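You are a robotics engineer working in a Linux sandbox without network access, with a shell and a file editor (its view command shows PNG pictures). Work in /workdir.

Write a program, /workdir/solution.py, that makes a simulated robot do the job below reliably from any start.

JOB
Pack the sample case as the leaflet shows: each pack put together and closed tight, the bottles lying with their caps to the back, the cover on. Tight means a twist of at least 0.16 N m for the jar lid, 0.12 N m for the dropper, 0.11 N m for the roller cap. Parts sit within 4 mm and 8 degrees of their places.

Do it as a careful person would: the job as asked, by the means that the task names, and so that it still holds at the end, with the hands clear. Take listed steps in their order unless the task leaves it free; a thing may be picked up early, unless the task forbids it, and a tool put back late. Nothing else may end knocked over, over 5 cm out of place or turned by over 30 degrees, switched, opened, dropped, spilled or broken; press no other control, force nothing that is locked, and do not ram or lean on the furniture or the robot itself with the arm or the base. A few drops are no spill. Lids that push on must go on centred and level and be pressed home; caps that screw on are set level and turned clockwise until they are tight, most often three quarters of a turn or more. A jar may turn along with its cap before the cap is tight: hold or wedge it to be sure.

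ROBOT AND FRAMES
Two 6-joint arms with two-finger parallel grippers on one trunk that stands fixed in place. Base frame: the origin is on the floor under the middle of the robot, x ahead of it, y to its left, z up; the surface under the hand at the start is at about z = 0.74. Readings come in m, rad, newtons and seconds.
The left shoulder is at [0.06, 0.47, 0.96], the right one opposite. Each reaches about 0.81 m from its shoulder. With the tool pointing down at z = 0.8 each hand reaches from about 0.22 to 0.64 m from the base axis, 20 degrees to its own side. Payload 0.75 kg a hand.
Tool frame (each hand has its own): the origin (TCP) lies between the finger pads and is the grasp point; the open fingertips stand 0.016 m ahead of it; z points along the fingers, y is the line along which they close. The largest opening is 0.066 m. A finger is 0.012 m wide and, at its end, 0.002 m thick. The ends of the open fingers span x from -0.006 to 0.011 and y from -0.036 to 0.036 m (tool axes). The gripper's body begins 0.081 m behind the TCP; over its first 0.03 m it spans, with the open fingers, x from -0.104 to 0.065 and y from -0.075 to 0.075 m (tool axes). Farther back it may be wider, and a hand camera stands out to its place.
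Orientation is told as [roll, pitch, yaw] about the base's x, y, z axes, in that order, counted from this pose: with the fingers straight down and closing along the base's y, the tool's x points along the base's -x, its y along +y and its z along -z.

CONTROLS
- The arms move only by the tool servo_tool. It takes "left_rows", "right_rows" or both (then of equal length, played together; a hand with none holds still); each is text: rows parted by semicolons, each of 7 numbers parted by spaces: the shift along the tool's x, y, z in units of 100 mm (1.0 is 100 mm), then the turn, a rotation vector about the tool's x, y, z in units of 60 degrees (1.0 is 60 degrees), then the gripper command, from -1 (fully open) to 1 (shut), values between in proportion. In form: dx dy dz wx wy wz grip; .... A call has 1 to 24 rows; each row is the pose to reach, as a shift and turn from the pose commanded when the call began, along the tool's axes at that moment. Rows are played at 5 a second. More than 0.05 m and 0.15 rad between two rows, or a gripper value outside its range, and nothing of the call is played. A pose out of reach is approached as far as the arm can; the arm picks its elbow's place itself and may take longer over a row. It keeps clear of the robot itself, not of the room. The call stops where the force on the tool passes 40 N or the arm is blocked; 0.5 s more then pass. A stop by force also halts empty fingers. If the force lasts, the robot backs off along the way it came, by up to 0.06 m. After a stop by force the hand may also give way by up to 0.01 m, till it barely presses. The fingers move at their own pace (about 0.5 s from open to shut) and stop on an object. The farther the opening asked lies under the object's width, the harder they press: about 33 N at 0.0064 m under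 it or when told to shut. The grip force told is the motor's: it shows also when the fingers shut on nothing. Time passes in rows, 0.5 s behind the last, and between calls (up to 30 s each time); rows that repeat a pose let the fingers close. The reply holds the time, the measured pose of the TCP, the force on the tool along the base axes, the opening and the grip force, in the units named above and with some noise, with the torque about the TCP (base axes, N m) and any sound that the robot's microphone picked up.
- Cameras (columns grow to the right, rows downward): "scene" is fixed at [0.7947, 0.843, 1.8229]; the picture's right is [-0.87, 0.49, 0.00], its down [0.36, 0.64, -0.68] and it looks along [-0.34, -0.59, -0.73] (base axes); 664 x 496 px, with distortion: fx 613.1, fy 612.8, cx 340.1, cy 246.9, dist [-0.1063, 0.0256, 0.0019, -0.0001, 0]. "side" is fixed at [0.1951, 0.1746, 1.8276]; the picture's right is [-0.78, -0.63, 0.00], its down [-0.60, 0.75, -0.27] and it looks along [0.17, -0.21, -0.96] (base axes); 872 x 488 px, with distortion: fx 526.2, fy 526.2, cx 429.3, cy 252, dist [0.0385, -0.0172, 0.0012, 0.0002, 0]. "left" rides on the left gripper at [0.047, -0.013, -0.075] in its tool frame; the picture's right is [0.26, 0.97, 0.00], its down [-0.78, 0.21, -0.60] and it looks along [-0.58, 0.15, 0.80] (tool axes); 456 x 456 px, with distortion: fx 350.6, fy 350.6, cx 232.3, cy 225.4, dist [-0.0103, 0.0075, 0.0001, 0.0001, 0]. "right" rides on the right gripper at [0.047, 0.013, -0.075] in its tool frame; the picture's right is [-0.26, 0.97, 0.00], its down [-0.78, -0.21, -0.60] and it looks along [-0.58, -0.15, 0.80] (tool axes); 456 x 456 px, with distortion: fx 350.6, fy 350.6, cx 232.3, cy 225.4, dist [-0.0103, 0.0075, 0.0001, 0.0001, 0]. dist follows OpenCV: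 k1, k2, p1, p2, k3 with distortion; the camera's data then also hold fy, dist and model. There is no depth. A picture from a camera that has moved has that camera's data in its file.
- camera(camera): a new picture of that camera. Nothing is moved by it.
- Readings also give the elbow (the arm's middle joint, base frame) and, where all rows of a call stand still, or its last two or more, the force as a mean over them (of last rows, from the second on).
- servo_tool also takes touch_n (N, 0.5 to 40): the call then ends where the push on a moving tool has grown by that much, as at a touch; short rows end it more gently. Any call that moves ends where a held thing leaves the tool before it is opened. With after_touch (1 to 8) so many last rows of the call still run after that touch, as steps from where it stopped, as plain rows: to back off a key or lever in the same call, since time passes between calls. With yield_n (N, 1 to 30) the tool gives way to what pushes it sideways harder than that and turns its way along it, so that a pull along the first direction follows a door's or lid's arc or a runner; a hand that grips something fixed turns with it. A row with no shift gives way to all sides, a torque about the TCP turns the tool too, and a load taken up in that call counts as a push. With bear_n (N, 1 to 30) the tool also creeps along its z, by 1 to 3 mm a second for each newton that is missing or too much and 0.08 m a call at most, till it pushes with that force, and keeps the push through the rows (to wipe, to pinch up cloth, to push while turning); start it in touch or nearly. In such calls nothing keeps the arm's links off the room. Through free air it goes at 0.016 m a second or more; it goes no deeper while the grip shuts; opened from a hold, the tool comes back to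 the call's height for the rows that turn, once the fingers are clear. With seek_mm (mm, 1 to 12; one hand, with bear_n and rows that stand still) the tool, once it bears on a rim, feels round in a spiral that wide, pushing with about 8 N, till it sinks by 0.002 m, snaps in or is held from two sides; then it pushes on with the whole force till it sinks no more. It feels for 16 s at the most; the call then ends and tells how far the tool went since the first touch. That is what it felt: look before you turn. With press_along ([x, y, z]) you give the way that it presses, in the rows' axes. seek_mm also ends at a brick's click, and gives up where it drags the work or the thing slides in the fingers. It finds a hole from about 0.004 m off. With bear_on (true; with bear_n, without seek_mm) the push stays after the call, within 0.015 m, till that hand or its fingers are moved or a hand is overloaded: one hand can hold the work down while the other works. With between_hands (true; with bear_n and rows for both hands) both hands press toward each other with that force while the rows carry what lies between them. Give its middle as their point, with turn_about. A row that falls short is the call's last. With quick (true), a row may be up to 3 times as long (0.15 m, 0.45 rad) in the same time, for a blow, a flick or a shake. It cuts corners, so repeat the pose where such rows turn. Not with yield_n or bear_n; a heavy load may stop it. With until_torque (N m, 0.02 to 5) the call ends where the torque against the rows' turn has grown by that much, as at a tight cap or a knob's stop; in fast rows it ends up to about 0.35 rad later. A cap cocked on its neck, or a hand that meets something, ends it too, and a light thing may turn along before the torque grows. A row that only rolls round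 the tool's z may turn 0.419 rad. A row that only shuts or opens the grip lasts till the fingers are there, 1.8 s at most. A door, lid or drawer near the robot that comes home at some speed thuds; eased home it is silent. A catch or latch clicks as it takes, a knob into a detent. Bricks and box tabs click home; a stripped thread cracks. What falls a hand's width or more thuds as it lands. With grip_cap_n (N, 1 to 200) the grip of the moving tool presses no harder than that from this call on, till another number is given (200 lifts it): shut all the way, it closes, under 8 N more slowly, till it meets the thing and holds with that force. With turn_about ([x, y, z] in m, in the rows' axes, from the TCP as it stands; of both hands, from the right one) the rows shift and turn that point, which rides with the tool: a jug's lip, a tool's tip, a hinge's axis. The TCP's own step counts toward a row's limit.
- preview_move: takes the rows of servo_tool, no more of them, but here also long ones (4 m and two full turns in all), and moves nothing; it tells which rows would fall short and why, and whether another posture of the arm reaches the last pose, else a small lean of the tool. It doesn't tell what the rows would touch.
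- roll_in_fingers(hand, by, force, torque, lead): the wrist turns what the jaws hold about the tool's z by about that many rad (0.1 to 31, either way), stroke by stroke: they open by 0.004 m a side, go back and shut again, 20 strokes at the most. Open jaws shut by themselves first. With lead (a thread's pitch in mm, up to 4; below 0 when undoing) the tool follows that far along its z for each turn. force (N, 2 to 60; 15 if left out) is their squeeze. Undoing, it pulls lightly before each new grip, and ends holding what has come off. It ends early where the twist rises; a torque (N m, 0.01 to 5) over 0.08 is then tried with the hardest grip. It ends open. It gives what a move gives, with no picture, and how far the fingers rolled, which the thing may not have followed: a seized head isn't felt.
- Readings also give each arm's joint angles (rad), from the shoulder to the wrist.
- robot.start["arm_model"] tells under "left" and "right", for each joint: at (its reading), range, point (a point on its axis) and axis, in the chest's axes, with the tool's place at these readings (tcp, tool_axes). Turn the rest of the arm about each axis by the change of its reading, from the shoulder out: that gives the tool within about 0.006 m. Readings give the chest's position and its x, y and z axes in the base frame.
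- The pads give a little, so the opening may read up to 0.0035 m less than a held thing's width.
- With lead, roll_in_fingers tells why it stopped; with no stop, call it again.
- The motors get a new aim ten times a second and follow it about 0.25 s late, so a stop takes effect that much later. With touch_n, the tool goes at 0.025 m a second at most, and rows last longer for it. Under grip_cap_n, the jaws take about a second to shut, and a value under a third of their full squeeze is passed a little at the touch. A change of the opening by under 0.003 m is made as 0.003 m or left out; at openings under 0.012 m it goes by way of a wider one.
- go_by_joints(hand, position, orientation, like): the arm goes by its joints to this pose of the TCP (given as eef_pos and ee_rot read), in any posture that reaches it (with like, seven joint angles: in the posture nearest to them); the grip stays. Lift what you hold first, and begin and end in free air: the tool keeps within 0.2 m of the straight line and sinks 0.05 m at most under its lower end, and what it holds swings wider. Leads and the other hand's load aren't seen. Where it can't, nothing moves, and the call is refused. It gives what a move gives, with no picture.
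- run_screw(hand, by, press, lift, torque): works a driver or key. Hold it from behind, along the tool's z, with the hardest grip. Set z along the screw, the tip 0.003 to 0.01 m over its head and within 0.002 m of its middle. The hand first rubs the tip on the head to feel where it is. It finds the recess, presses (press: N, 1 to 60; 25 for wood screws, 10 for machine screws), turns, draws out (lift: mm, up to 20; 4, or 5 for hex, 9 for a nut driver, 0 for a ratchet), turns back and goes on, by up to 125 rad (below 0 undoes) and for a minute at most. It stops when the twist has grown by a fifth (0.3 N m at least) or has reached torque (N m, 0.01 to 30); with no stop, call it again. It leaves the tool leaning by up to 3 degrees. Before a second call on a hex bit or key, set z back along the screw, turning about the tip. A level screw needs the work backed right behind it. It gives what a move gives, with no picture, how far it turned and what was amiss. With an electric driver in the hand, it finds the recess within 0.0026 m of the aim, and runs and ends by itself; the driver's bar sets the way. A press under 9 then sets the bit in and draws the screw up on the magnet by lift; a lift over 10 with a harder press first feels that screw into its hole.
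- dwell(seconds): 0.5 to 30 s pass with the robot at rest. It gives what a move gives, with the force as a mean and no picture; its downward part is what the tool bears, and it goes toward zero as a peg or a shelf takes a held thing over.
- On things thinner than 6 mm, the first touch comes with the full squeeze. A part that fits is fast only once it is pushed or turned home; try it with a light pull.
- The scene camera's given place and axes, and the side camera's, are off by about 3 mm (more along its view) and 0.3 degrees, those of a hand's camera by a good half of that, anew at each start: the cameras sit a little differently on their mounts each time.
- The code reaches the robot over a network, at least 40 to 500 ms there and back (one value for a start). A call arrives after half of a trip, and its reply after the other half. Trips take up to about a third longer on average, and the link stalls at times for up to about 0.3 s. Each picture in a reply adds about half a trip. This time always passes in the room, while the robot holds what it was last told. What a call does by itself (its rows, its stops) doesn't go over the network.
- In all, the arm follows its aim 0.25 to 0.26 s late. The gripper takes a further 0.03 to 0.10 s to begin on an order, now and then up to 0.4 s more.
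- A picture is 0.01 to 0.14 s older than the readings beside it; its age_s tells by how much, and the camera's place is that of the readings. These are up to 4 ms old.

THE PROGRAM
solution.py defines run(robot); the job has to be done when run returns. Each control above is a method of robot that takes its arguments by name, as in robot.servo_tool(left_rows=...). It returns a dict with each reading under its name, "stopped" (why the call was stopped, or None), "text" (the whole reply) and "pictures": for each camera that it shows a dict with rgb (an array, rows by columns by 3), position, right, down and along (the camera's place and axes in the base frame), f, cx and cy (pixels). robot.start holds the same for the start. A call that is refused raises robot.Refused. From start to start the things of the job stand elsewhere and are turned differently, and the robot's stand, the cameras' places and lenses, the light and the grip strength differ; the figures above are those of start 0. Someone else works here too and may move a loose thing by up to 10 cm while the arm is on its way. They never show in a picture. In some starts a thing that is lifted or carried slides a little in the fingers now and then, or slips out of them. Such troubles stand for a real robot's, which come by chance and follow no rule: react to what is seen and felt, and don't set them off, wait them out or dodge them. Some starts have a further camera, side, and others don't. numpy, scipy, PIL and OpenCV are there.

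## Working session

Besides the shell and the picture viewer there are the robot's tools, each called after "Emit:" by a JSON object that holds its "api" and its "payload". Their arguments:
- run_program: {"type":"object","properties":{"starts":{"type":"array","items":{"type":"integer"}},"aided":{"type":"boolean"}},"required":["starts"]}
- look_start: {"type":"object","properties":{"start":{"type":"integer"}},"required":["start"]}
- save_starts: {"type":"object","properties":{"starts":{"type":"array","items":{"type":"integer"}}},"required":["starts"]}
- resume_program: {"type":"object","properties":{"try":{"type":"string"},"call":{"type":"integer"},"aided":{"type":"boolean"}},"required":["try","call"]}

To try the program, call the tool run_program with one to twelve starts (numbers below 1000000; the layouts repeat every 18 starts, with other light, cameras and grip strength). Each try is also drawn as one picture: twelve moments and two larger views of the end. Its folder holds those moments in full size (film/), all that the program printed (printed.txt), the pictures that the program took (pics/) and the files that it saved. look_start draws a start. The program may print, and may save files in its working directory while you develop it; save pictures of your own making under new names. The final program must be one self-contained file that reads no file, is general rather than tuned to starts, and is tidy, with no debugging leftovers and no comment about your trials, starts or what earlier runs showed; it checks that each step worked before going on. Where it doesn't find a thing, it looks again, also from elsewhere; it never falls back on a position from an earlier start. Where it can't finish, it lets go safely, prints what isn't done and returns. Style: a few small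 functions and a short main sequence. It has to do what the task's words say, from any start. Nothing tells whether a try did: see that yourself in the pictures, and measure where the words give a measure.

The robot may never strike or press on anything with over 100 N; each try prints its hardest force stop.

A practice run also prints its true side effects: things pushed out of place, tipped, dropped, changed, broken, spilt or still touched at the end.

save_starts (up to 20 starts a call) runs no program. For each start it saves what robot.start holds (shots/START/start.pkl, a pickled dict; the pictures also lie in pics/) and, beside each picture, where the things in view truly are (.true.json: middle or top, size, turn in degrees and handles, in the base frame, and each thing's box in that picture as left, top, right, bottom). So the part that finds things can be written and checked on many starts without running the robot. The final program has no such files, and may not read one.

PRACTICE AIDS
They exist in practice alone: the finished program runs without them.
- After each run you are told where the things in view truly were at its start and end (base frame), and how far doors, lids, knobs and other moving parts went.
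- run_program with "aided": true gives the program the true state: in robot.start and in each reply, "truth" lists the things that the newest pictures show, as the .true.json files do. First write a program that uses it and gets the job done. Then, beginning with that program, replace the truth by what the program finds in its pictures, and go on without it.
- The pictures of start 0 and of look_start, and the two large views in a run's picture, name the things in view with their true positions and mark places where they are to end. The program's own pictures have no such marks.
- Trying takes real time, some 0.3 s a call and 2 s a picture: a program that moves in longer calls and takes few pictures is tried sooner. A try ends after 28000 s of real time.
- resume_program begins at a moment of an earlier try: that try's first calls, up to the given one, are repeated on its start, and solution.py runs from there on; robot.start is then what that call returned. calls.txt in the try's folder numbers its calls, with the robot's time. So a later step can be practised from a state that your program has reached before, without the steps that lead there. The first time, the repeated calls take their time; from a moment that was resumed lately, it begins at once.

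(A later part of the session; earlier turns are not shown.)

```bash
cd /workdir && cat src/d_arm.py src/e_things.py
```

```text
# ---------------------------------------------------------------- an arm

WIDEST = 0.0661
STIFFNESS = np.array([250, 265, 400, 60, 100, 12.0])
LEARNING = np.array([0.1, 0.25, 0.15, 0, 0, 0])
ERROR_SPREAD = np.r_[[0.03] * 6, [0.01, 0.01, 0.005, 0.006, 0.006, 0.02], 0.0012, 0.0012, 0.0025, [0.004] * 3]


class Arm:
    """One arm: its readings, their calibration, and motion that makes up for sag and friction.

    Joint angles (q) are as the motors read them. `errors` holds what lies between them and the truth:
    six joint offsets, a step of the shoulder and a step of the camera on its mount.
    """

    def __init__(self, cell, name, side):
        self.cell, self.name, self.side = cell, name, side
        self.shoulder = shift([0.06, 0.47 * side, 0.96])
        self.signs = np.array([-side, 1, 1, -side, 1, -side])
        self.errors, self.trails = np.zeros(18), np.zeros((2, 6))
        self.grip = WIDEST
        self.home = self.posture(shift([0.28, 0.42 * side, 1.05]) @ DOWN)
        self.read(cell.robot.start)
        self.forget()

    def read(self, reply):
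        q = np.delete(reply[self.name + '_joint angles'], 2) * self.signs - [0, 0, np.pi / 2, 0, 0, 0]
        told = shift(reply[self.name + '_eef_pos'])
        told[:3, :3] = Rotation.from_euler('xyz', reply[self.name + '_ee_rot']).as_matrix() @ DOWN[:3, :3]
        weights = np.repeat([8.0, 1.5], 3)
        rates, rest = jacobian(q) * weights[:, None], small_step(self.shoulder @ links(q)[2], told) * weights
        self.q = q + np.linalg.solve(rates.T @ rates + np.eye(6), rates.T @ rest)
        self.opening = reply[self.name + '_opening']
        self.force, self.torque = np.array(reply[self.name + '_force']), np.array(reply[self.name + '_wrist_torque'])

    def tool(self, q, errors=None):
        errors = self.errors if errors is None else errors
        return self.shoulder @ screw(errors[6:12]) @ links(q + errors[:6])[2]

    @property
    def pose(self):
        return self.tool(self.q)

    @property
    def aim(self):
        return self.tool(self.goal)

    @property
    def mount(self):
        return CAMERA[self.side] @ screw(self.errors[12:])

    def posture(self, pose, margin=0.06):
        q = posture(inv(self.shoulder @ screw(self.errors[6:12])) @ pose)
        q = None if q is None else q - self.errors[:6]
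        return q if q is not None and (q > LOWEST + margin).all() and (q < HIGHEST - margin).all() else None

    def line(self, q, poses):
        """The joint angles along these poses, going on from q; None where the arm cannot follow them."""
        path = [q]
        for pose in poses:
            path.append(self.posture(pose, 0.01))
            if path[-1] is None or abs(path[-1] - path[-2]).max() > 0.45:
                return None
        return path[1:]

    def balls(self, q, opening=None, load=None):
        """Balls (x, y, z, radius) that fill forearm and hand; load adds points (tool frame) of what it holds."""
        _, fore, tool = (self.shoulder @ screw(self.errors[6:12]) @ link for link in links(q + self.errors[:6]))
        one = FINGER_BALLS + [0, (self.opening if opening is None else opening) / 2, 0, 0]
        hand = np.vstack([one, one * [1, -1, 1, 1], PALM_BALLS] + ([] if load is None else [np.c_[load, 0 * load[:, 0]]]))
        return np.vstack([np.c_[carry(pose, balls[:, :3]), balls[:, 3]] for pose, balls in
                          ((fore, FOREARM_BALLS), (tool, hand))])

    def pieces(self, opening=None, fingers=FINGERS):
        """The fingers as (shape, pose in the tool's frame)."""
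        half = (self.opening if opening is None else opening) / 2
        return [(shape, shift(Y * half * side)) for shape, side in zip(fingers, (1, -1))]

    def command(self, q):
        """The pose to order so that the joints come to rest at q and press with the force `push`."""
        sag, slack = sag_and_slack(q)
        self.leaning = np.clip(self.leaning + (q + self.trim - self.target) / 0.0015, -1, 1)
        self.goal, self.target = q, q + self.trim
        bend = self.push @ self.aim[:3, :3] @ jacobian(q)[:3] / STIFFNESS if self.push.any() else 0
        trail = self.trails.mean(0) + (slack + (self.trails[1] - self.trails[0]) / 2) * self.leaning
        return self.shoulder @ links(self.target - sag + trail + bend)[2]

    def swing(self, q):
        """Goes straight in joint space, and learns how far the joints trail when they turn one way or the other."""
        self.trim = np.zeros(6)
        fine = [links(part)[2] for part in np.linspace(self.goal, q, 21)]
        longest = max(max(norm(step[:3]) / 0.035, norm(step[3:]) / 0.11) for step in map(small_step, fine, fine[1:]))
        count = int(max(20 * longest, abs(q - self.goal).max() / 0.15)) + 1
        self.play([q + (self.goal - q) * left / count for left in [*range(count - 1, 0, -1), 0.4, 0.1, 0]])
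        self.trails += LEARNING * np.clip(q - self.q, -0.01, 0.01) * [self.leaning == -1, self.leaning == 1]

    def anchor(self):
        """Orders the present pose outright, so that the rows that follow count from a known one."""
        order = self.command(self.goal)
        like = np.insert((self.goal + [0, 0, np.pi / 2, 0, 0, 0]) * self.signs, 2, 0)
        turned = Rotation.from_matrix(order[:3, :3] @ DOWN[:3, :3]).as_euler('xyz')
        self.cell.call('go_by_joints', hand=self.name, position=order[:3, 3].tolist(), orientation=turned.tolist(),
                       like=like.tolist())
        self.order = order

    def play(self, path, **options):
        """Plays a row for each set of joint angles, and more where one would be too long."""
        poses = [self.order]
        for q in path:
            poses += steps(poses[-1], self.command(q), 0.047, 0.142)
        for first in range(1, len(poses), 24):
            orders = poses[first:first + 24]
            rows = [[*unscrew(inv(self.order) @ order) * np.repeat([10, 3 / np.pi], 3), 1 - 2 * self.grip / WIDEST]
                    for order in orders]
            text = ';'.join(' '.join(f'{number:.5f}' for number in row) for row in rows)
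            self.order = orders[-1]
            reply = self.cell.call('servo_tool', **{self.name + '_rows': text}, **options)
            if reply['stopped']:
                self.forget()
                raise Trouble(f'the {self.name} arm was stopped: {reply["stopped"]}')

    def forget(self):
        """Takes the measured pose for the commanded one, as the robot does after a stop."""
        self.goal = self.target = self.q
        self.leaning, self.trim, self.push = np.zeros(6), np.zeros(6), np.zeros(3)
        self.order = self.shoulder @ links(self.q)[2]

    def follow(self, poses):
        path = self.line(self.goal, poses)
        if path is None:
            raise Trouble(f'the {self.name} arm cannot reach there')
        self.play(path)

    def move(self, pose, speed=0.1):
        """Goes in a straight line."""
        self.follow(steps(self.aim, pose, speed / 5))

    @property
    def lag(self):
        return self.aim[:3, 3] - self.pose[:3, 3]

    def correct(self, free=np.zeros(3)):
        """Trims the big joints so that the next move makes up the lag, except along the direction `free`."""
        rates = self.aim[:3, :3] @ jacobian(self.goal)[:3, :3]
        lag = self.lag - free * (self.lag @ free)
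        self.trim[:3] += 0.6 * np.linalg.solve(rates.T @ rates + 0.002 * np.eye(3), rates.T @ lag)

    def settle(self, within=MM, free=np.zeros(3)):
        for _ in range(3):
            if norm(self.lag - free * (self.lag @ free)) > within:
                self.correct(free)
                self.play([self.goal])

    def press(self, force):
        self.push = np.array(force, float)
        self.play([self.goal] * 2)

        self.grip = float(np.clip(opening, 0, WIDEST))
        self.play([self.goal] * 2)


def steps(start, end, length=0.02, turned=0.12):
    """Poses along the straight way from start (left out) to end."""
    step = unscrew(inv(start) @ end)
    count = int(max(norm(step[:3]) / length, norm(step[3:]) / turned)) + 1
    return [start @ screw(step * (k + 1) / count) for k in range(count)]


# ---------------------------------------------------------------- the things (mm; z runs from the foot up)

BOARD_TOP, TABLE_TOP, FOAM_TOP = 0.75, 0.74, 26


def dome(radius, top):
    return [(radius * np.cos(a), top - radius + radius * np.sin(a)) for a in np.array([0, 30, 60, 85]) * DEG]


SHAPES = {
    'case': Shape(block(158, 254, 0, 6), np.vstack([block(144, 240, 6, 24.8), rectangle(141.6, 237.6, FOAM_TOP)]), step=4,
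                  marks=[ring(27.2, FOAM_TOP, 34, 84), rectangle(48.5, 48.5, FOAM_TOP, -38, 84),
                         rectangle(108, 35.5, FOAM_TOP, 0, 18), rectangle(82.5, 22.8, FOAM_TOP, 0, -29),
                         rectangle(90, 42.4, FOAM_TOP, 0, -83)]),
    'board': Shape(block(320, 880, -10, 0), step=6),
    'leaflet': Shape(np.vstack([rectangle(2, 420, -2), rectangle(2, 420, 259, x=150)]), block(182, 418, -10, -7, x=99), step=8),
    'hanger': Shape(block(64, 60, 0, 3), block(44, 3, 3, 61.5, y=28), block(44, 3, 3, 61.5, y=-28),
                    block(48, 60, 61.5, 64.5), step=3),
    'jar': Shape(lathe((26.2, 0), (26.2, 22)), lathe((23.8, 22), (23.8, 32)), marks=[ring(21.6, 32), ring(21.7, 4.8)],
                 clear=True),
    'cup': Shape(lathe((20, 0), (20.4, 27)), lathe((24, 27), (24, 28)), marks=[ring(18.5, 28)]),
    'liner': Shape(lathe((15, 0), (17, 6.5)), lathe((23.6, 6.5), (23.6, 8))),
    'lid': Shape(lathe((26.5, 0), (26.5, 17)), marks=[ring(24.3, 0)]),
    'dropper bottle': Shape(lathe((16.1, 0), (16.1, 52), (8.8, 61.5)), lathe((8.8, 61.5), (8.8, 76))),
    'dropper': Shape(lathe((2, -52), (3.5, -44), (3.5, 0)), lathe((11.5, 0), (11.5, 17)), lathe((6.7, 17), *dome(6.7, 42))),
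    'roller bottle': Shape(lathe((9.9, 0), (9.9, 49)), lathe((7.4, 49), (7.4, 63))),
    'insert': Shape(lathe((5.2, 0), (5.4, 8)), lathe((7.5, 8), (7.5, 16)), lathe(*dome(4.5, 20)), step=1),
    'roller cap': Shape(lathe((10, 0), (10, 27)), marks=[ring(8.3, 0)]),
    'perfume bottle': Shape(block(23.6, 39.6, 0, 59.5), lathe((8.3, 59.5), (8.3, 71)), lathe((5.6, 71), (5.6, 82))),
    'perfume cap': Shape(lathe((11.3, 0), (11.3, 27)), marks=[ring(8.3, 0)]),
    'compact': Shape(block(45.2, 45.2, 0, 18), marks=[ring(10.9, 18), ring(13.1, 18)]),
    'cover': Shape(block(248, 152, 0, 56), lathe((11.7, 56), (11.7, 74.3)), clear=True, step=4),
}
TABLE = Shape(block(900, 1300, -300, -10, x=285), block(3000, 200, -300, 1000, y=-750), step=500)
STAND = Shape(block(430, 1210, 760, 835, x=-30), *(np.vstack([ring(radius, z, 60, y, 12) for z in (835, top)])
                                                   for y in (470, -470) for radius, top in ((110, 855), (80, 1020))), step=500)
UNKNOWN = Shape(block(900, 1400, 750, 862, x=640), step=500)


class Thing:
    """Something with a shape and a pose, which is given in the frame of its parent: a hand, a thing or the room."""

    def __init__(self, name, shape):
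        self.name, self.shape = name, shape
        self.parent, self.local = None, None

    @property
    def pose(self):
        return self.local if self.parent is None else self.parent.pose @ self.local

    @property
    def root(self):
        """The hand that carries it, or the lowest thing of its pack."""
        return self if self.parent is None else self.parent.root if isinstance(self.parent, Thing) else self.parent

    @property
    def base(self):
        """The lowest thing of its pack, the case left out."""
        return self.parent.base if isinstance(self.parent, Thing) and self.parent.name != 'case' else self

    def distance(self, points):
        return self.shape.distance(carry(inv(self.pose), points))

    def put(self, pose, parent=None):
        self.parent, self.local = parent, pose if parent is None else inv(parent.pose) @ pose

    def seen(self, view):
        """Its pose in the camera's frame when the picture was taken."""
        moved = view.hands[self.root][0] @ inv(self.root.pose) if self.root in view.hands else np.eye(4)
        return inv(view.pose) @ moved @ self.pose

    @property
    def middle(self):
        return carry(self.pose, self.shape.middle)

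    def bears(self, other):
        return other is self or isinstance(other.parent, Thing) and self.bears(other.parent)
```

```bash
cd /workdir && cat src/f_cell.py src/g_calib.py src/h_measure.py
```

```text
# ---------------------------------------------------------------- the work cell

class Cell:
    """Both arms, what is known of the things, and moves that keep clear of them."""

    def __init__(self, robot):
        self.robot = robot
        self.left, self.right = self.arms = Arm(self, 'left', 1), Arm(self, 'right', -1)
        self.things = {name: Thing(name, shape) for name, shape in SHAPES.items()}
        self.room, self.heard = [], ''
        self.random = np.random.default_rng(0)

    def __getitem__(self, name):
        return self.things[name]

    def call(self, control, **arguments):
        try:
            reply = getattr(self.robot, control)(**arguments)
        except self.robot.Refused as refusal:
            raise Trouble(f'{control} was refused: {refusal}')
        if 'time_s' in reply:
            self.heard += ''.join(line for line in reply['text'].splitlines() if line.startswith('heard'))
            for arm in self.arms:
                arm.read(reply)
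        return reply

    def other(self, arm):
        return self.right if arm is self.left else self.left

    def known(self):
        return [thing for thing in self.things.values() if thing.local is not None]

    def pack(self, root):
        """Everything that a hand carries, or a thing with all that is on it."""
        return [thing for thing in self.known() if thing.root is root]

    def on(self, thing):
        """A thing with all that is on it."""
        return [part for part in self.known() if thing.bears(part)]

    def look(self, arm=None):
        """A picture from a hand's camera, or else from the scene camera."""
        self.call('dwell', seconds=0.5)
        name = arm.name if arm else 'scene'
        view = View(self.call('camera', camera=name)['pictures'][name])
        view.arm, view.hands = arm, {hand: (hand.pose, hand.opening) for hand in self.arms}
        if arm:
            view.q, view.rest = arm.q, inv(arm.shoulder @ links(arm.q)[2] @ CAMERA[arm.side]) @ view.told
            view.pose = arm.pose @ CAMERA[arm.side] @ view.rest @ screw(arm.errors[12:])
        self.furnish(view)
        return view

    def furnish(self, view):
        """Tells a view all that is known to stand in its way."""
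        view.blockers = [(thing, thing.shape, thing.seen(view), 0.5 * MM) for thing in self.known()
                         if not thing.shape.clear and thing.name != 'board']
        for hand, (pose, opening) in view.hands.items():
            tool, margin = (inv(hand.mount), 0.7 * MM) if hand is view.arm else (inv(view.pose) @ pose, 2 * MM)
            view.blockers += [((hand, k), shape, tool @ at, margin) for k, (shape, at) in enumerate(hand.pieces(opening))]
            view.blockers += [] if hand is view.arm else [(hand, PALM, tool, margin)]

    def load(self, arm):
        """Points (tool frame) on all that a hand carries."""
        back = inv(arm.pose)
        return np.vstack([np.zeros((0, 3))] + [carry(back @ thing.pose, thing.shape.skin) for thing in self.pack(arm)])

    def obstacles(self, arm, but=()):
        things = [(thing.shape, thing.pose) for thing in self.known() if thing.root is not arm and thing not in but]
        return [(shape, carry(pose, shape.middle), inv(pose)) for shape, pose in things + self.room + [(STAND, np.eye(4))]]

    def clearance(self, arm, path, opening=None, load=None, but=(), obstacles=None):
        """How far the arm and its load stay from everything else on this path, up to 40 mm."""
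        load = self.load(arm) if load is None else load
        balls = np.vstack([arm.balls(q, opening, load) for q in path])
        least = 40 * MM
        for shape, middle, back in self.obstacles(arm, but) if obstacles is None else obstacles:
            near = balls[norm(balls[:, :3] - middle, axis=1) < balls[:, 3] + shape.radius + least]
            least = np.min(shape.distance(carry(back, near[:, :3])) - near[:, 3], initial=least)
        other = self.other(arm)
        return least if other in but else min(least, between_balls(balls, other.balls(other.q)))

    def park(self, arm):
        if not self.pack(arm) and arm.goal is not arm.home:
            self.travel(arm, arm.home, alone=False)
            arm.goal = arm.home

    def travel(self, arm, goal, margin=20 * MM, alone=True):
        """Takes the arm to these joint angles on a free way, which may begin and end close to things."""
        if alone:
            self.park(self.other(arm))
        start, load, obstacles = arm.goal, self.load(arm), self.obstacles(arm)
        ends = [(arm.tool(q)[:3, 3], self.clearance(arm, [q], load=load, obstacles=obstacles)) for q in (start, goal)]

        def free(a, b):
            shares = np.linspace(0, 1, int(abs((b - a) * [4, 4, 3, 2, 2, 1]).max() / 0.1) + 2)[1:]
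            for share in sorted(shares, key=lambda s: round(s * len(shares)) % 4):
                q = a + share * (b - a)
                at = arm.tool(q)[:3, 3]
                needed = min(margin, *(room - 2 * MM + 0.15 * norm(at - end) for end, room in ends))
                if self.clearance(arm, [q], load=load, obstacles=obstacles) < needed:
                    return False
            return True

        for q in find_way(start, goal, free, self.random):
            arm.swing(q)


def between_balls(a, b):
    return (cdist(a[:, :3], b[:, :3]) - a[:, 3:] - b[:, 3]).min()


def find_way(start, goal, free, random):
    """Joint angles to pass from start to goal, each step free: straight, or by growing a tree from both ends."""
    trees, lift = ([[start]], [[goal]]), np.array([0, -1, 0, 0, 0, 0.0])
    if free(start, goal):
        return [goal]
    for count in range(400):
        own, far = trees[count % 2], trees[1 - count % 2]
        way = own[0] if count < 8 else own[random.integers(len(own))]
        step = lift * 0.1 * (1 + count // 2) if count < 8 else random.normal(0.2 * lift, 0.3) * random.uniform(0.3, 1.5)
        new = np.clip(way[-1] + step, LOWEST + 0.05, HIGHEST - 0.05)
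        if not free(way[-1], new):
            continue
        own.append(way + [new])
        meeting = min(far, key=lambda other: norm(other[-1] - new) + other[-1][1])
        if free(new, meeting[-1]):
            whole = own[-1] + meeting[::-1]
            return (whole[::-1] if count % 2 else whole)[1:]
    raise Trouble('found no free way')


# ---------------------------------------------------------------- calibration

def grid(*axes):
    return np.array(list(itertools.product(*axes)))


def span(half, step):
    return np.arange(-round(half / step), round(half / step) + 1) * step


def looking_at(cell, arm, target, distances, count, tilt=0.9):
    """Random postures, well clear of everything, in which the hand's camera looks at the target."""
    found, obstacles = [], cell.obstacles(arm)
    for _ in range(40 * count):
        lean = heading(cell.random.uniform(0, 2 * np.pi)) * tilt * cell.random.uniform() ** 0.5
        camera = shift(target) @ turn(lean) @ turn(Z * cell.random.uniform(0, 2 * np.pi)) @ DOWN
        tool = camera @ shift(-Z * cell.random.uniform(*distances)) @ turn(-X * 10 * DEG) @ inv(arm.mount)
        q = arm.posture(tool, 0.15)
        if q is not None and cell.clearance(arm, [q], obstacles=obstacles) > 30 * MM:
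            found.append(q)
        if len(found) == count:
            break
    return found


def camera_at(arm, q, rest, errors):
    return arm.tool(q, errors) @ CAMERA[arm.side] @ rest @ screw(errors[12:])


def most_telling(arm, options, count):
    """The postures that together tell most about the arm's errors, in an order that keeps the way short."""
    rates = []
    for q in options:
        poses = [camera_at(arm, q, np.eye(4), errors) for errors in np.vstack([np.zeros(18), np.diag(ERROR_SPREAD)])]
        rates.append(np.array([small_step(poses[0], pose) for pose in poses[1:]]) / np.repeat([0.001, 0.003], 3))
    information, chosen = np.eye(18), []
    for _ in range(min(count, len(options))):
        best = np.argmax([np.linalg.slogdet(information + rate @ rate.T)[1] for rate in rates])
        information += rates[best] @ rates[best].T
        chosen.append(options.pop(best))
        del rates[best]
    order = [arm.q]
    while chosen:
        order.append(chosen.pop(np.argmin([norm(q - order[-1]) for q in chosen])))
    return order[1:]


def measure_mount(arm, views):
    """Where the camera sits on the hand, from the open fingers in its pictures."""
    sights = [Sight(view, shape, [(arm, k)], False) for view in views for k, shape in enumerate(FINGER_TIPS)]

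    def place(x):
        return [inv(CAMERA[arm.side] @ screw(x)) @ pose for _, pose in arm.pieces(WIDEST)] * len(views)

    shifts = grid(span(5 * MM, 0.5 * MM), span(5 * MM, 0.5 * MM), span(9 * MM, MM), [0], [0], [0])
    score = 0
    for sight, pose in zip(sights[:4], place(np.zeros(6))):
        poses = np.repeat(pose[None], len(shifts), 0)
        poses[:, :3, 3] -= shifts[:, :3]
        score += sight.view.agreement(sight.outline(pose), poses, 1.5)
    return fit(sights, place, ERROR_SPREAD[12:] * 3, (5, 4, 3, 2, 2), shifts[score.argmax()])


def aim_at_case(cell, view, doubt):
    """Corrects a view's pose, which may be turned by doubt (rad), by the case in its picture."""
    case = cell['case']
    cell.furnish(view)
    sight, seen = Sight(view, case.shape, [case]), case.seen(view)
    turns = grid([0], [0], [0], span(doubt, 0.007), span(doubt, 0.007), span(doubt / 2, 0.025))
    best = turns[view.agreement(sight.outline(seen), np.array([screw(-step) for step in turns]) @ seen, 1.5).argmax()]
    found = fit([sight], lambda x: [inv(screw(x)) @ seen], [0.02] * 3 + [0.1] * 3, (8, 8, 6, 4, 3, 2), best)
    view.pose = view.pose @ screw(found.x)
    cell.furnish(view)
    return found.match[0] / max(found.count[0], 50) > 0.3


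def aim_at_board(cell, views):
    """Corrects the views' poses and the board's place beside the case; gives the firmness of each view's pose."""
    case, board = cell['case'], cell['board']

    def place(x):
        return [inv(view.pose @ screw(step)) @ pose for view, step in zip(views, x[6:].reshape(-1, 6))
                for pose in (case.pose, board.pose @ screw(x[:6]))]

    found = fit([Sight(view, thing.shape, [thing]) for view in views for thing in (case, board)], place,
                [0.004, 0.004, 0, 0, 0, 0.01] + ([0.02] * 3 + [0.1] * 3) * len(views), (8, 8, 6, 4, 3, 2, 2, 2))
    board.put(board.pose @ screw(found.x[:6]))
    for view, step in zip(views, found.x[6:].reshape(-1, 6)):
        view.pose = view.pose @ screw(step)
    return [firmness(found.information[k:k + 6, k:k + 6] / 3, 0.0004, 0.0012) for k in range(3, 6 * len(views), 6)]


def firmness(information, shifted, turned):
    """Weights for the misses of a pose that a fit knows this well, and that is further off by these amounts."""
    return np.linalg.cholesky(inv(inv(information) + np.diag(np.repeat([shifted, turned], 3) ** 2))).T


def calibrate(cell, arm):
    """Finds an arm's errors from pictures of the case, taken in very different postures; gives these pictures."""
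    views = []
    for q in most_telling(arm, looking_at(cell, arm, cell['case'].pose[:3, 3], (0.24, 0.36), 90), 8):
        cell.travel(arm, q, 25 * MM)
        views.append(cell.look(arm))
    mount = measure_mount(arm, views)
    mount_weights = firmness(mount.information / 30, 0.0002, 0.0005)
    errors = np.r_[arm.errors[:12], mount.x]
    for doubt in (0.14, 0.03):
        for view in views:
            view.pose = camera_at(arm, view.q, view.rest, errors)
        good = [view for view in views if aim_at_case(cell, view, doubt)]
        weights = aim_at_board(cell, good)

        def misses(x):
            return np.concatenate([x / ERROR_SPREAD, mount_weights @ (x[12:] - mount.x)] + [
                weight @ small_step(view.pose, camera_at(arm, view.q, view.rest, x)) for view, weight in zip(good, weights)])

        errors = least_squares(misses, errors, loss='cauchy', f_scale=2.0, x_scale=ERROR_SPREAD).x
    note('calibrated', arm.name, (errors * 1000).round(1), norm(misses(errors)[18:].reshape(-1, 6), axis=1).round(1), cell['board'].pose[:2, 3] * 1000)
    if (norm(misses(errors)[24:].reshape(-1, 6), axis=1) < 7).sum() < 5:
        raise Trouble(f'could not calibrate the {arm.name} arm')
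    arm.errors = errors
    return views


# ---------------------------------------------------------------- measuring things that are about where they should be

Match = namedtuple('Match', 'share count')


class Freedom:
    """How far a thing, with all that is on it, may be off: three shifts (mm) and three turns (degrees) in given axes."""

    def __init__(self, cell, thing, shifts, turns, axes):
        self.thing, self.spread = thing, np.r_[np.multiply(shifts, MM), np.multiply(turns, DEG)]
        self.parts = [(part, inv(thing.pose) @ part.pose) for part in cell.known() if thing.bears(part)]
        self.pivot = inv(thing.pose) @ axes

    def move(self, step):
        return self.pivot @ screw(step) @ inv(self.pivot)

    def sights(self, view):
        return [(Sight(view, part.shape, [part]), self.thing.seen(view), local) for part, local in self.parts]

    def search(self, views, fine=MM):
        """The step, on a grid over the whole spread, with most of the outline on edges."""
        sizes = np.repeat([fine, 1.5 * fine / self.thing.shape.radius], 3)
        axes = [span(2.5 * spread, size) if spread > size else [0] for spread, size in zip(self.spread, sizes)]
        shifts, scored = grid(*axes[:3]), []
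        for turned in grid(*axes[3:]):
            score = -0.5 * ((shifts / self.spread[:3]) ** 2).sum(1) - 0.5 * ((turned / self.spread[3:]) ** 2).sum()
            for sight, seen, local in (row for view in views for row in self.sights(view)):
                poses = np.repeat([seen @ self.move([0, 0, 0, *turned]) @ local], len(shifts), 0)
                outline = sight.outline(poses[0])
                poses[:, :3, 3] += shifts @ (seen @ self.pivot)[:3, :3].T
                score += sight.view.agreement(outline, poses, 1.2)
            scored.append((score.max(), *shifts[score.argmax()], *turned))
        return np.array(max(scored)[1:])


def adjust(cell, views, *freedoms, wobble=0.0, search=True):
    """Moves things to where the pictures show them; the cameras after the first may be off by wobble (mm).

    Gives, for each thing, the share of its outline that lies on edges and the number of its points in sight.
    """
    for view in views:
        cell.furnish(view)
    rows = [(i, len(freedoms) + k, *row) for i, freedom in enumerate(freedoms)
            for k, view in enumerate(views) for row in freedom.sights(view)]

    def place(x):
        x = x.reshape(-1, 6)
        moves = [freedom.move(step) for freedom, step in zip(freedoms, x)] + [screw(step) for step in x[len(freedoms):]]
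        return [moves[k] @ seen @ moves[i] @ local for i, k, _, seen, local in rows]

    spread = [freedom.spread for freedom in freedoms] + [np.repeat([wobble * MM * (k > 0), 0], 3) for k in range(len(views))]
    first = [freedom.search(views[:1] if wobble else views) if search else np.zeros(6) for freedom in freedoms]
    found = fit([row[2] for row in rows], place, np.ravel(spread), (4, 4, 3, 2, 2, 2), np.r_[np.ravel(first), [0] * 6 * len(views)], 8)
    for freedom, step in zip(freedoms, found.x.reshape(-1, 6)):
        freedom.thing.local = freedom.thing.local @ freedom.move(step)
    owners = np.array([row[0] for row in rows])
    counts = np.bincount(owners, found.count)
    matches = [Match(*pair) for pair in zip(np.bincount(owners, found.match) / np.maximum(counts, 20), counts)]
    note('  adjust', *[(f.thing.name, (x * [1e3, 1e3, 1e3, 57, 57, 57]).round(1).tolist(), round(float(s.share), 2)) for f, x, s in zip(freedoms, found.x.reshape(-1, 6), matches)], found.count)
    return matches


def resting(cell, thing, doubt=2.0, height=0.1):
    return Freedom(cell, thing, [doubt, doubt, height], [0.05, 0.05, min(2 * doubt, 0.05 * doubt / thing.shape.radius)], shift(thing.middle))


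def in_hand(cell, thing, doubt=1.5):
    return Freedom(cell, thing, [doubt, 0.3, doubt], [1, 3 * doubt, 1], thing.root.pose @ shift(PADS))


def in_other_hand(cell, thing, doubt=2.5):
    return Freedom(cell, thing, [doubt] * 3, [doubt / 2] * 3, shift(thing.middle))
```

```bash
cd /workdir && cat src/i_skills.py
```

```text
# ---------------------------------------------------------------- planning grasps

ROUND, SQUARE, FLAT = np.arange(0, 360, 15), np.arange(0, 360, 90), np.array([0, 180])
TOP, SIDE, BOTTOM = (0, 10, 20, 30), (90, 75, 105, 60, 120, 50, 130), (180, 170, 160, 150)
Grip = namedtuple('Grip', 'pose width bonus')
Way = namedtuple('Way', 'score pose start')
Plan = namedtuple('Plan', 'score arm grip way')


def grips(width, station, leans, back, azimuths=ROUND):
    """Tool poses in a thing's frame, the first lean preferred. Lean is 0 from its top, 90 from its side (degrees);
    the fingertips reach `back` past its axis at the height `station` (mm)."""
    return [Grip(frame(Z * station * MM, heading(azimuth) * np.sin(lean * DEG) - Z * np.cos(lean * DEG),
                       heading(azimuth + side * np.pi / 2)) @ shift(np.array([-3, 0, back - 16.4]) * MM), width * MM, -0.05 * rank)
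            for rank, lean in enumerate(leans) for azimuth in azimuths * DEG for side in ((1, -1) if lean % 180 else (1,))]


def watchful(options):
    """The grips from which the camera sees past the thing to what is under it; best if it looks a little aslant."""
    slants = [angle(grip.pose[:3, :3] @ (CAMERA[1][:3, 3] * [1, 0, 1] - PADS), Z) / DEG for grip in options]
    return [grip._replace(bonus=grip.bonus - 0.3 * (slant < 15)) for grip, slant in zip(options, slants) if slant < 60]


FITTING = {
    'jar': grips(51.2, 26, TOP, 8),
    'cup': grips(46.8, 27, TOP, 3),
    'liner': grips(46.6, 7, TOP, 2.5),
    'lid': grips(53.4, 12, TOP, 8),
    'dropper': watchful(grips(23, 11, TOP + (45, 60), 6)),
    'insert': watchful(grips(14.8, 13.5, (60, 70, 50), 4) + grips(14.8, 13.5, TOP, 4)),
    'roller cap': watchful(grips(20, 17, (60, 70, 50), 6) + grips(20, 17, TOP, 8)),
    'perfume cap': watchful(grips(22.6, 17, TOP, 8) + grips(22.6, 17, (60, 70, 50), 6)),
    'dropper bottle': grips(32.2, 38, (120, 110, 100, 130), 4),
    'roller bottle': grips(19.8, 38, (120, 110, 100, 130), 4),
    'perfume bottle': grips(39.6, 40, (120, 110, 100, 130), 2, FLAT),
    'compact': grips(45.2, 14, TOP, 3, SQUARE),
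    'cover': grips(23, 66, TOP, 7),
}
FOOT = {
    'jar': grips(51.2, 8, [180], 6),
    'dropper bottle': grips(32.2, 8, [180], 6),
    'roller bottle': grips(19.8, 8, [180], 6),
}
CARRYING = {
    **FITTING,
    'insert': grips(14.8, 12, SIDE, 4) + grips(14.8, 13, TOP, 4),
    'roller cap': grips(20, 13.5, SIDE, 6) + grips(20, 17, TOP, 8),
    'perfume cap': grips(22.6, 13.5, SIDE, 6) + grips(22.6, 17, TOP, 8),
    'dropper bottle': grips(32.2, 38, SIDE, 6),
    'roller bottle': grips(19.8, 38, SIDE, 6),
    'perfume bottle': grips(39.6, 42, SIDE, 5, FLAT),
}
SQUEEZE = {'cup': 3 * MM, 'liner': 3 * MM}
LIFTS = {'dropper': 80 * MM, 'cover': 65 * MM}


def spun(pose, azimuths=ROUND):
    return [pose @ turn(Z * azimuth * DEG) for azimuth in azimuths]


def backed(pose, by=45 * MM):
    return pose @ shift(-Z * by)


def raised(pose, by):
    return shift(Z * by) @ pose


def lift(thing):
    return LIFTS.get(thing.name, 40 * MM)


def wide(grip, spare=24 * MM):
    return min(grip.width + spare, WIDEST)


def ease(q):
    """From 1 for a posture far from all limits down to 0."""
    return min(1, *((q - LOWEST) / 0.4), *((HIGHEST - q) / 0.4)) - 0.05 * abs(q[3])


def best_way(cell, arm, poses, exits, opening, but=(), floor=-np.inf):
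    """The best way to one of these tool poses, if any scores above floor; 2 is the most, for an easy posture with
    room round it. A straight move must be free to each of exits(pose), and the way starts at the first of them."""
    found = [(ease(q) - 0.3 * (1 + (pose @ arm.mount)[2, 2]), index, q)
             for index, pose in enumerate(poses) if (q := arm.posture(pose)) is not None]
    best, other, nothing = None, cell.other(arm), np.zeros((0, 3))
    ignored = [cell['board'], *but] + [other] * (not cell.pack(other))
    for score, index, q in sorted(found, reverse=True):
        if score + 1 <= floor:
            break
        lines = [arm.line(q, steps(poses[index], end)) for end in exits(poses[index])]
        if None in lines:
            continue
        balls = arm.balls(q, opening)
        above = cell['board'].distance(balls[:, :3]) - balls[:, 3]
        room = min(cell.clearance(arm, [q] + sum(lines, []), opening, nothing, ignored), above[balls[:, 3] > 8 * MM].min())
        score = min(score, *(ease(line[-1]) + 0.2 for line in lines)) + min(room / (12 * MM), 1)
        if room > 1.5 * MM and score > floor and above.min() > 0.3 * MM:
            floor, best = score, Way(score, poses[index], lines[0][-1])
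    return best


def way_down(cell, arm, thing, grip, goals, but=(), floor=-np.inf):
    """The best way to set a thing, held by this grip, at one of the goals."""
    return best_way(cell, arm, [goal @ grip.pose for goal in goals], lambda at: [raised(at, lift(thing)), backed(at, 30 * MM)],
                    wide(grip, 8 * MM), [*cell.on(thing), *but], floor)


def holds(cell, arms, thing, options, pose):
    """The plans to take a thing that rests at pose, the best first."""
    upright = [grip for grip in options if abs(pose[2, :3] @ grip.pose[:3, 1]) < 0.2 and pose[2, :3] @ grip.pose[:3, 2] < -0.3]
    found = [(arm, grip, best_way(cell, arm, [pose @ grip.pose], lambda at: [backed(at), raised(at, lift(thing))], wide(grip),
                                  cell.on(thing.base))) for arm in arms for grip in upright]
    return sorted((Plan(way.score + grip.bonus, arm, grip, way) for arm, grip, way in found if way), key=lambda plan: -plan.score)


def plan_move(cell, thing, plans, goals, but=(), floor=0.0):
    """The best of these holds for setting the thing at one of the goals, if it scores above floor."""
    best = None
    for plan in plans:
        down = plan.score > floor and way_down(cell, plan.arm, thing, plan.grip, goals, but, floor - plan.grip.bonus)
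        if down:
            floor = min(plan.score, down.score + plan.grip.bonus)
            best = plan._replace(score=floor)
    return best


def stance(shape, tipped):
    """The pose of a shape that rests at the origin, tipped by 0 (standing), 90 (lying) or other degrees."""
    corners = carry(turn(Y * tipped * DEG), shape.corners)
    return shift(-(corners.min(0) + corners.max(0) * [1, 1, 0]) / [2, 2, 1]) @ turn(Y * tipped * DEG)


def tipping(thing):
    return 90 * round(angle(thing.pose[:3, 2], Z) / (90 * DEG))


def free_places(cell, thing, tipped, count=400):
    """Random poses on the board that leave room round the thing."""
    others = [row for row in cell.obstacles(None, [cell['board'], *cell.on(thing)]) if row[0] is not TABLE]
    skin = np.vstack([carry(inv(thing.pose) @ part.pose, part.shape.skin) for part in cell.on(thing)])
    for _ in range(count):
        x, y, yaw = cell.random.uniform(-1, 1, 3) * [0.14, 0.42, np.pi]
        place = screw([x, y, 0, 0, 0, yaw]) @ stance(thing.shape, tipped)
        points = carry(cell['board'].pose @ place, skin)
        if ((abs(carry(place, skin)[:, :2]) < [0.148, 0.42]).all()
                and all(shape.distance(carry(back, points)).min() > 18 * MM for shape, _, back in others)):
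            yield cell['board'].pose @ place


# ---------------------------------------------------------------- taking and setting down

def creep_to(arm, pose, along):
    """Goes the last stretch to pose, making up the lag on the way."""
    arm.move(shift(-along * 8 * MM) @ pose)
    arm.correct()
    arm.move(shift(-along * 3 * MM) @ pose, 0.03)
    arm.correct()
    arm.move(pose, 0.03)


def close_on(arm, thing, grip):
    """Goes in from the side of the grip, shuts the fingers and checks that the thing is between them."""
    creep_to(arm, thing.pose @ grip.pose, arm.aim[:3, 2])
    arm.grip = grip.width - SQUEEZE.get(thing.name, grip.width)
    arm.play([arm.goal] * 5)
    note('  closed on', thing.name, arm.opening * 1000, arm.lag * 1000)
    if not -2.6 * MM < arm.opening - grip.width < 2 * MM:
        raise Trouble(f'missed the {thing.name}')


def centred(arm, thing):
    """The pose in the hand of a thing that the fingers have drawn to the middle between them."""
    local = inv(arm.pose) @ thing.pose
    return shift(-Y * carry(local, Z * np.clip((PADS - local[:3, 3]) @ local[:3, 2], 0, 0.08))[1]) @ local


def approach(cell, arm, way, opening):
    """Goes to the start of a way and takes a picture from there."""
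    cell.park(cell.other(arm))
    arm.grip = opening
    cell.travel(arm, way.start)
    return cell.look(arm)


def grasp(cell, thing, plan):
    note('grasp', thing.name, plan.arm.name, plan.score, plan.way.start)
    adjust(cell, [approach(cell, plan.arm, plan.way, wide(plan.grip))], resting(cell, thing.base))
    close_on(plan.arm, thing, plan.grip)


def lift_off(cell, arm, thing):
    thing.parent, thing.local = arm, centred(arm, thing)
    arm.move(raised(arm.aim, lift(thing)))
    adjust(cell, [cell.look(arm)], in_hand(cell, thing))


def lower(arm, pose):
    """Goes down to pose in short steps, or till something holds the hand up; gives how far above pose it is."""
    for step in steps(arm.aim, pose, 4 * MM):
        arm.move(step, 0.011)
        if arm.lag[2] < -4 * MM:
            break
    note('    lowered', arm.lag * 1000, (arm.pose[2, 3] - pose[2, 3]) * 1000)
    return arm.pose[2, 3] - pose[2, 3]


def carry_over(cell, thing, goals, but=()):
    """Brings a held thing above the goal that suits the arm best; gives that goal."""
    arm = thing.root
    way = way_down(cell, arm, thing, Grip(inv(thing.local), arm.opening, 0), goals, but)
    if not way:
        raise Trouble(f'found no way to set the {thing.name} down')
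    cell.travel(arm, way.start)
    return way.pose @ thing.local


def set_down(cell, thing, goals):
    arm, goal = thing.root, carry_over(cell, thing, goals)
    adjust(cell, [cell.look(arm)], in_hand(cell, thing))
    arm.move(raised(goal @ inv(thing.local), 6 * MM))
    arm.settle()
    lower(arm, raised(goal @ inv(thing.local), -1.5 * MM))
    let_go(arm, thing, goal)


def let_go(arm, thing, pose, parent=None):
    arm.push = np.zeros(3)
    arm.move(shift(-arm.lag * Z) @ arm.aim)
    thing.put(pose, parent)
    arm.set_grip(arm.opening + 8 * MM)
    arm.move(backed(arm.aim, 30 * MM))


def relocate(cell, thing, tipped, rate, floor):
    """Sets a thing down at a free place, if one rates above floor and an arm can take it there."""
    plans, best = holds(cell, cell.arms, thing, CARRYING[thing.name], thing.pose), None
    for pose in free_places(cell, thing, tipped):
        plan = plan_move(cell, thing, plans, [pose], floor=floor)
        score = plan and min(plan.score, rate(pose))
        if plan and score > floor:
            best, floor = (plan, pose), score + 0.05
        if floor > min(1.6, plans[0].score - 0.1 if plans else 0):
            break
    note('relocate', thing.name, floor, best and best[1][:3, 3])
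    if best:
        grasp(cell, thing, best[0])
        lift_off(cell, best[0].arm, thing)
        set_down(cell, thing, [best[1]])
    return bool(best)


def fetch(cell, arms, thing, goals, but=()):
    """Takes a thing so that it can be set at one of the goals; first shifts it to a better place if need be."""
    def plan_from(pose):
        return plan_move(cell, thing, holds(cell, arms, thing, FITTING[thing.name], pose), goals, but)

    plan = plan_from(thing.pose)
    if not plan or plan.score < 0.7:
        if relocate(cell, thing, tipping(thing) or 90 * ('bottle' in thing.name),
                    lambda pose: getattr(plan_from(pose), 'score', 0), plan.score + 0.4 if plan else 0):
            plan = plan_from(thing.pose)
    if not plan:
        raise Trouble(f'found no way to take the {thing.name}')
    grasp(cell, thing, plan)
    lift_off(cell, plan.arm, thing)
```

```bash
cd /workdir && cat src/j_joints.py src/l_job.py
```

```text
# ---------------------------------------------------------------- putting things together

Seat = namedtuple('Seat', 'base poses entry play')


def on_axis(base, foot, entry, play):
    return Seat(base, spun(shift(Z * foot * MM)), entry * MM, play * MM)


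def laid(y, foot, axis, turns, entry, play):
    return Seat('case', spun(shift(np.array([foot, y, axis]) * MM) @ turn(Y * np.pi / 2), turns), entry * MM, play * MM)


SEATS = {
    'jar': Seat('case', spun(shift(np.array([34, 84, 12]) * MM)), 14 * MM, 5 * MM),
    'cup': on_axis('jar', 5, 27, 12),
    'liner': on_axis('jar', 27, 6, 9),
    'lid': on_axis('jar', 27.5, 8, 3),
    'dropper': on_axis('dropper bottle', 65, 63, 4),
    'insert': on_axis('roller bottle', 56, 7, 4),
    'roller cap': on_axis('roller bottle', 56.5, 19, 4),
    'perfume cap': on_axis('perfume bottle', 62, 20, 5),
    'dropper bottle': laid(18, -52, 29, ROUND, 14, 8),
    'roller bottle': laid(-29, -39.5, 27, ROUND, 10, 6.5),
    'perfume bottle': laid(-83, -43.7, 26, FLAT, 13, 8),
    'compact': Seat('case', spun(shift(np.array([-38, 84, 17]) * MM), SQUARE), 9 * MM, 4 * MM),
    'cover': Seat('case', spun(shift(Z * 6 * MM) @ turn(Z * np.pi / 2), FLAT), 48 * MM, 5 * MM),
}


def seats(cell, name):
    return [cell[SEATS[name].base].pose @ pose for pose in SEATS[name].poses]


def line_up(cell, thing):
    """Brings a held thing just over its seat, measuring both from two heights; gives its pose in the seat's base."""
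    arm, seat = thing.root, SEATS[thing.name]
    base = cell[seat.base]
    local = inv(base.pose) @ carry_over(cell, thing, seats(cell, thing.name), cell.on(base.root))
    views = [cell.look(arm)]
    adjust(cell, views, in_hand(cell, thing), resting(cell, base.root))
    arm.move(raised(base.pose @ local @ inv(thing.local), seat.entry + 5 * MM))
    arm.settle()
    views.append(cell.look(arm))
    adjust(cell, views, in_hand(cell, thing, 0.7), resting(cell, base.root, 1, 1.2))
    H.show(cell, views[1], [thing, base], 'mate_' + thing.name, 1, 228)
    return local


def mate(cell, thing):
    """Lowers a held thing into its seat and lets go. Where it lands on the rim, it tries a little to the side."""
    arm, seat = thing.root, SEATS[thing.name]
    base = cell[seat.base]
    height = base.root.pose[2, 3]
    local = line_up(cell, thing)
    goal = base.pose @ local @ inv(thing.local)
    base.root.local[2, 3] = height
    ahead = unit((goal @ arm.mount)[:3, 2] * [1, 1, 0])
    for along, across in ((0, 0), (1, 0), (-1, 0), (0, 1), (0, -1), (2, 0), (-2, 0), (1, 1), (-1, -1), (1, -1), (-1, 1)):
        aside = shift((along * ahead + across * np.cross(Z, ahead)) * 1.5 * MM) @ goal
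        arm.move(raised(aside, min(seat.entry + 3 * MM, arm.pose[2, 3] - goal[2, 3] + 3 * MM)), 0.03)
        arm.settle(free=Z)
        if lower(arm, raised(aside, -MM)) < seat.play + MM:
            return let_go(arm, thing, base.pose @ local, base)
    raise Trouble(f'the {thing.name} did not go into its seat')


def fit_on(cell, arms, name):
    fetch(cell, arms, cell[name], seats(cell, name), cell.on(cell[SEATS[name].base].root))
    mate(cell, cell[name])


def way_on_top(cell, arm, thing, pose, height, opening):
    """The best way to bring the fingertips, straight down, to this height (mm) over a thing standing at pose."""
    return best_way(cell, arm, [pose @ grip.pose for grip in grips(0, height, [0], 0)], lambda at: [backed(at)], opening,
                    cell.on(thing.base))


def press_home(cell, arm, thing, height, opening, home):
    """Presses a push fit with the fingertips, harder and harder till it snaps in; home is its foot's height then."""
    base = thing.parent
    way = way_on_top(cell, arm, thing, thing.pose, height, opening)
    if not way:
        raise Trouble(f'found no way to press on the {thing.name}')
    local = inv(thing.pose) @ way.pose
    adjust(cell, [approach(cell, arm, way, 30 * MM)], resting(cell, base))
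    arm.set_grip(opening)
    creep_to(arm, raised(thing.pose @ local, 3 * MM), -Z)
    cell.heard = ''
    lower(arm, raised(thing.pose @ local, -4 * MM))
    for force in range(4, 44, 3):
        if 'snap' in cell.heard or arm.force[2] > 33:
            break
        arm.press(-Z * force)
        note('    press', force, arm.force, (inv(base.pose) @ arm.pose)[:3, 3] * 1000, cell.heard)
    arm.press(np.zeros(3))
    arm.move(backed(arm.aim))
    if 'snap' not in cell.heard:
        raise Trouble(f'the {thing.name} did not snap in')
    thing.local = shift(Z * home * MM)


def turned_about(axis, by, tool):
    """The tool's pose after a turn, clockwise as the tool sees it, about the z of the pose `axis`."""
    return axis @ turn(Z * np.sign(tool[:3, 2] @ axis[:3, 2]) * by) @ inv(axis) @ tool


def turning(tool, axis, by):
    return [turned_about(axis, share, tool) for share in np.arange(0.14, by, 0.14)]


def stroke(cell, arm, pose, cap):
    """As much of a turn of the cap as the arm can make from this pose."""
    poses, q = turning(pose, cap.pose, 5.8), arm.posture(pose)
    for count, step in enumerate(poses):
        path = arm.line(q, [step])
        if not path or ease(path[0]) < 0.1 or count % 3 == 0 and cell.clearance(arm, path, but=cell.on(cap.root)) < 5 * MM:
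            return poses[:count]
        q = path[0]
    return poses


def run_down(cell, arm, cap):
    """Starts a cap on its thread, as far as one stroke goes, and lifts the pack by it."""
    plans = holds(cell, [arm], cap, [grip for grip in FITTING[cap.name] if grip.pose[2, 2] < -0.8], cap.pose)
    if not plans:
        raise Trouble(f'found no way to turn the {cap.name}')
    plan = max(plans, key=lambda plan: len(stroke(cell, arm, plan.way.pose, cap)) / 10 + plan.score)
    grasp(cell, cap, plan)
    poses = stroke(cell, arm, arm.aim, cap)
    note('  stroke', len(poses) * 8)
    arm.press(-Z * 7)
    arm.follow(poses)
    arm.press(np.zeros(3))
    lift_off(cell, arm, cap.parent)


# ---------------------------------------------------------------- work with both hands

@contextmanager
def imagined(arm, q):
    real, arm.q = arm.q, q
    try:
        yield
    finally:
        arm.q = real


def meeting(cell, thing, options, rolling):
    """A posture for the hand that carries a thing, and a plan for the other hand to take hold of it in the air."""
    giver = thing.root
    taker, best, floor = cell.other(giver), None, 0.0
    for count in range(8000):
        middle = cell['board'].pose[:3, 3] + cell.random.uniform([-0.13, -0.1, 0.14], [0, 0.1, 0.3])
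        pose = shift(middle) @ turn(Rotation.random(rng=cell.random).as_rotvec()) @ shift(-thing.shape.middle)
        q = giver.posture(pose @ inv(thing.local), 0.3)
        if floor > 1.7 - count / 5000:
            break
        if q is None or pose[2, 2] < 0.1 or giver.line(q, steps(giver.tool(q), backed(giver.tool(q)))) is None:
            continue
        with imagined(giver, q):
            for grip in options:
                if plan := plan_hold(cell, thing, grip, rolling, floor):
                    best, floor = (q, plan), plan.score
    note('meeting', count, floor, best and best[0], best and best[1].way.start)
    if not best:
        raise Trouble(f'found no way to pass the {thing.name} on')
    return best


def plan_hold(cell, thing, grip, rolling, floor):
    """A plan for the free hand to take this grip on a carried thing, with room for a whole stroke if it is to roll."""
    giver, pose, nothing = thing.root, thing.pose @ grip.pose, np.zeros((0, 3))
    taker = cell.other(giver)
    q = taker.posture(pose)
    if q is None or rolling and not -2.9 < q[5] < -2.6:
        return None
    way = best_way(cell, taker, [pose], lambda at: [backed(at)], wide(grip), cell.on(thing), floor - grip.bonus - 0.5 * rolling)
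    sweep = way and taker.line(q, turning(pose, thing.pose, 5.6) if rolling else [pose])
    if not sweep or cell.clearance(taker, sweep[::3], wide(grip), nothing, cell.on(thing)) < 4 * MM:
        return None
    with imagined(taker, q):
        leaving = giver.line(giver.q, steps(giver.pose, backed(giver.pose)))
        if cell.clearance(giver, [giver.q] + leaving, giver.opening + 8 * MM, nothing) > 2 * MM:
            return Plan(way.score + grip.bonus + 0.5 * rolling, taker, grip, way)


def hold_too(cell, thing, plan):
    """The free hand takes hold of what the other one carries; gives the thing's pose in that hand."""
    v = approach(cell, plan.arm, plan.way, wide(plan.grip))
    local = thing.local
    adjust(cell, [v], in_other_hand(cell, thing))
    H.show(cell, v, cell.on(thing), 'hold_' + thing.name, 1, 228)
    close_on(plan.arm, thing, plan.grip)
    held, thing.local = centred(plan.arm, thing), local
    return held


def release(arm):
    arm.set_grip(arm.opening + 8 * MM)
    arm.move(backed(arm.aim))


def hand_over(cell, thing, options):
    giver = thing.root
    q, plan = meeting(cell, thing, options, False)
    cell.travel(giver, q)
    thing.parent, thing.local = plan.arm, hold_too(cell, thing, plan)
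    release(giver)
    adjust(cell, [cell.look(plan.arm)], in_hand(cell, thing))


def twist_tight(arm, giver, axis, twist):
    """Turns in short steps till the two wrists feel clearly more than this twist, or slip at a little more."""
    felt, turned, start, tight = [0.0] * 6, 0.0, arm.aim, False
    while not tight and turned < 5.6:
        turned += 0.06 if felt[-1] > twist + 0.03 else 0.14
        path = arm.line(arm.goal, [turned_about(axis, turned, start)])
        if not path:
            break
        arm.play(path)
        felt.append((giver.torque - arm.torque) @ arm.pose[:3, 2] / 2)
        tight = np.mean(felt[-2:]) > twist + 0.12 or np.mean(felt[-6:]) > twist + 0.02 and min(felt[-6:]) > 0.7 * twist
    note('  felt', np.array(felt[6:]), giver.opening * 1000, arm.opening * 1000)
    return tight


def tighten(cell, thing, twist):
    """One hand holds the cap while the other turns the foot of the pack; both hold it afterwards."""
    giver = thing.root
    q, plan = meeting(cell, thing, FOOT[thing.name], True)
    taker = plan.arm
    cell.travel(giver, q)
    for _ in range(4):
        local = hold_too(cell, thing, plan)
        if twist_tight(taker, giver, taker.aim @ local, twist):
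            return taker, local
        release(taker)
    raise Trouble(f'the {thing.name} did not get tight')


# ---------------------------------------------------------------- the job

def stand_ready(cell, bottle):
    """Stands a bottle where the right hand can work on its neck, from above and from the side."""
    def rate(pose):
        ways = [way_on_top(cell, cell.right, bottle, pose, height, 44 * MM) for height in (65, 125)]
        ways.append(best_way(cell, cell.right, [pose @ grip.pose for grip in grips(0, 70, [60], 6, ROUND[::2])],
                             lambda at: [raised(at, 40 * MM), backed(at)], 30 * MM, cell.on(bottle)))
        return min(way.score if way else 0 for way in ways)

    score = 0 if angle(bottle.pose[:3, 2], Z) > 3 * DEG else rate(bottle.pose)
    note('stand_ready', bottle.name, score)
    if score < 1.1 and not relocate(cell, bottle, 0, rate, score + 0.3) and score < 0.4:
        raise Trouble(f'found no place to stand the {bottle.name}')


def screw_on(cell, arm, cap, twist, home):
    pack = cap.parent
    run_down(cell, arm, cap)
    taker, local = tighten(cell, pack, twist)
    cap.local = shift(Z * home * MM)
    if pack.name == 'jar':
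        release(taker)
    else:
        pack.parent, pack.local = taker, local
        release(arm)
        hand_over(cell, pack, FITTING[pack.name])
    mate(cell, pack)
```

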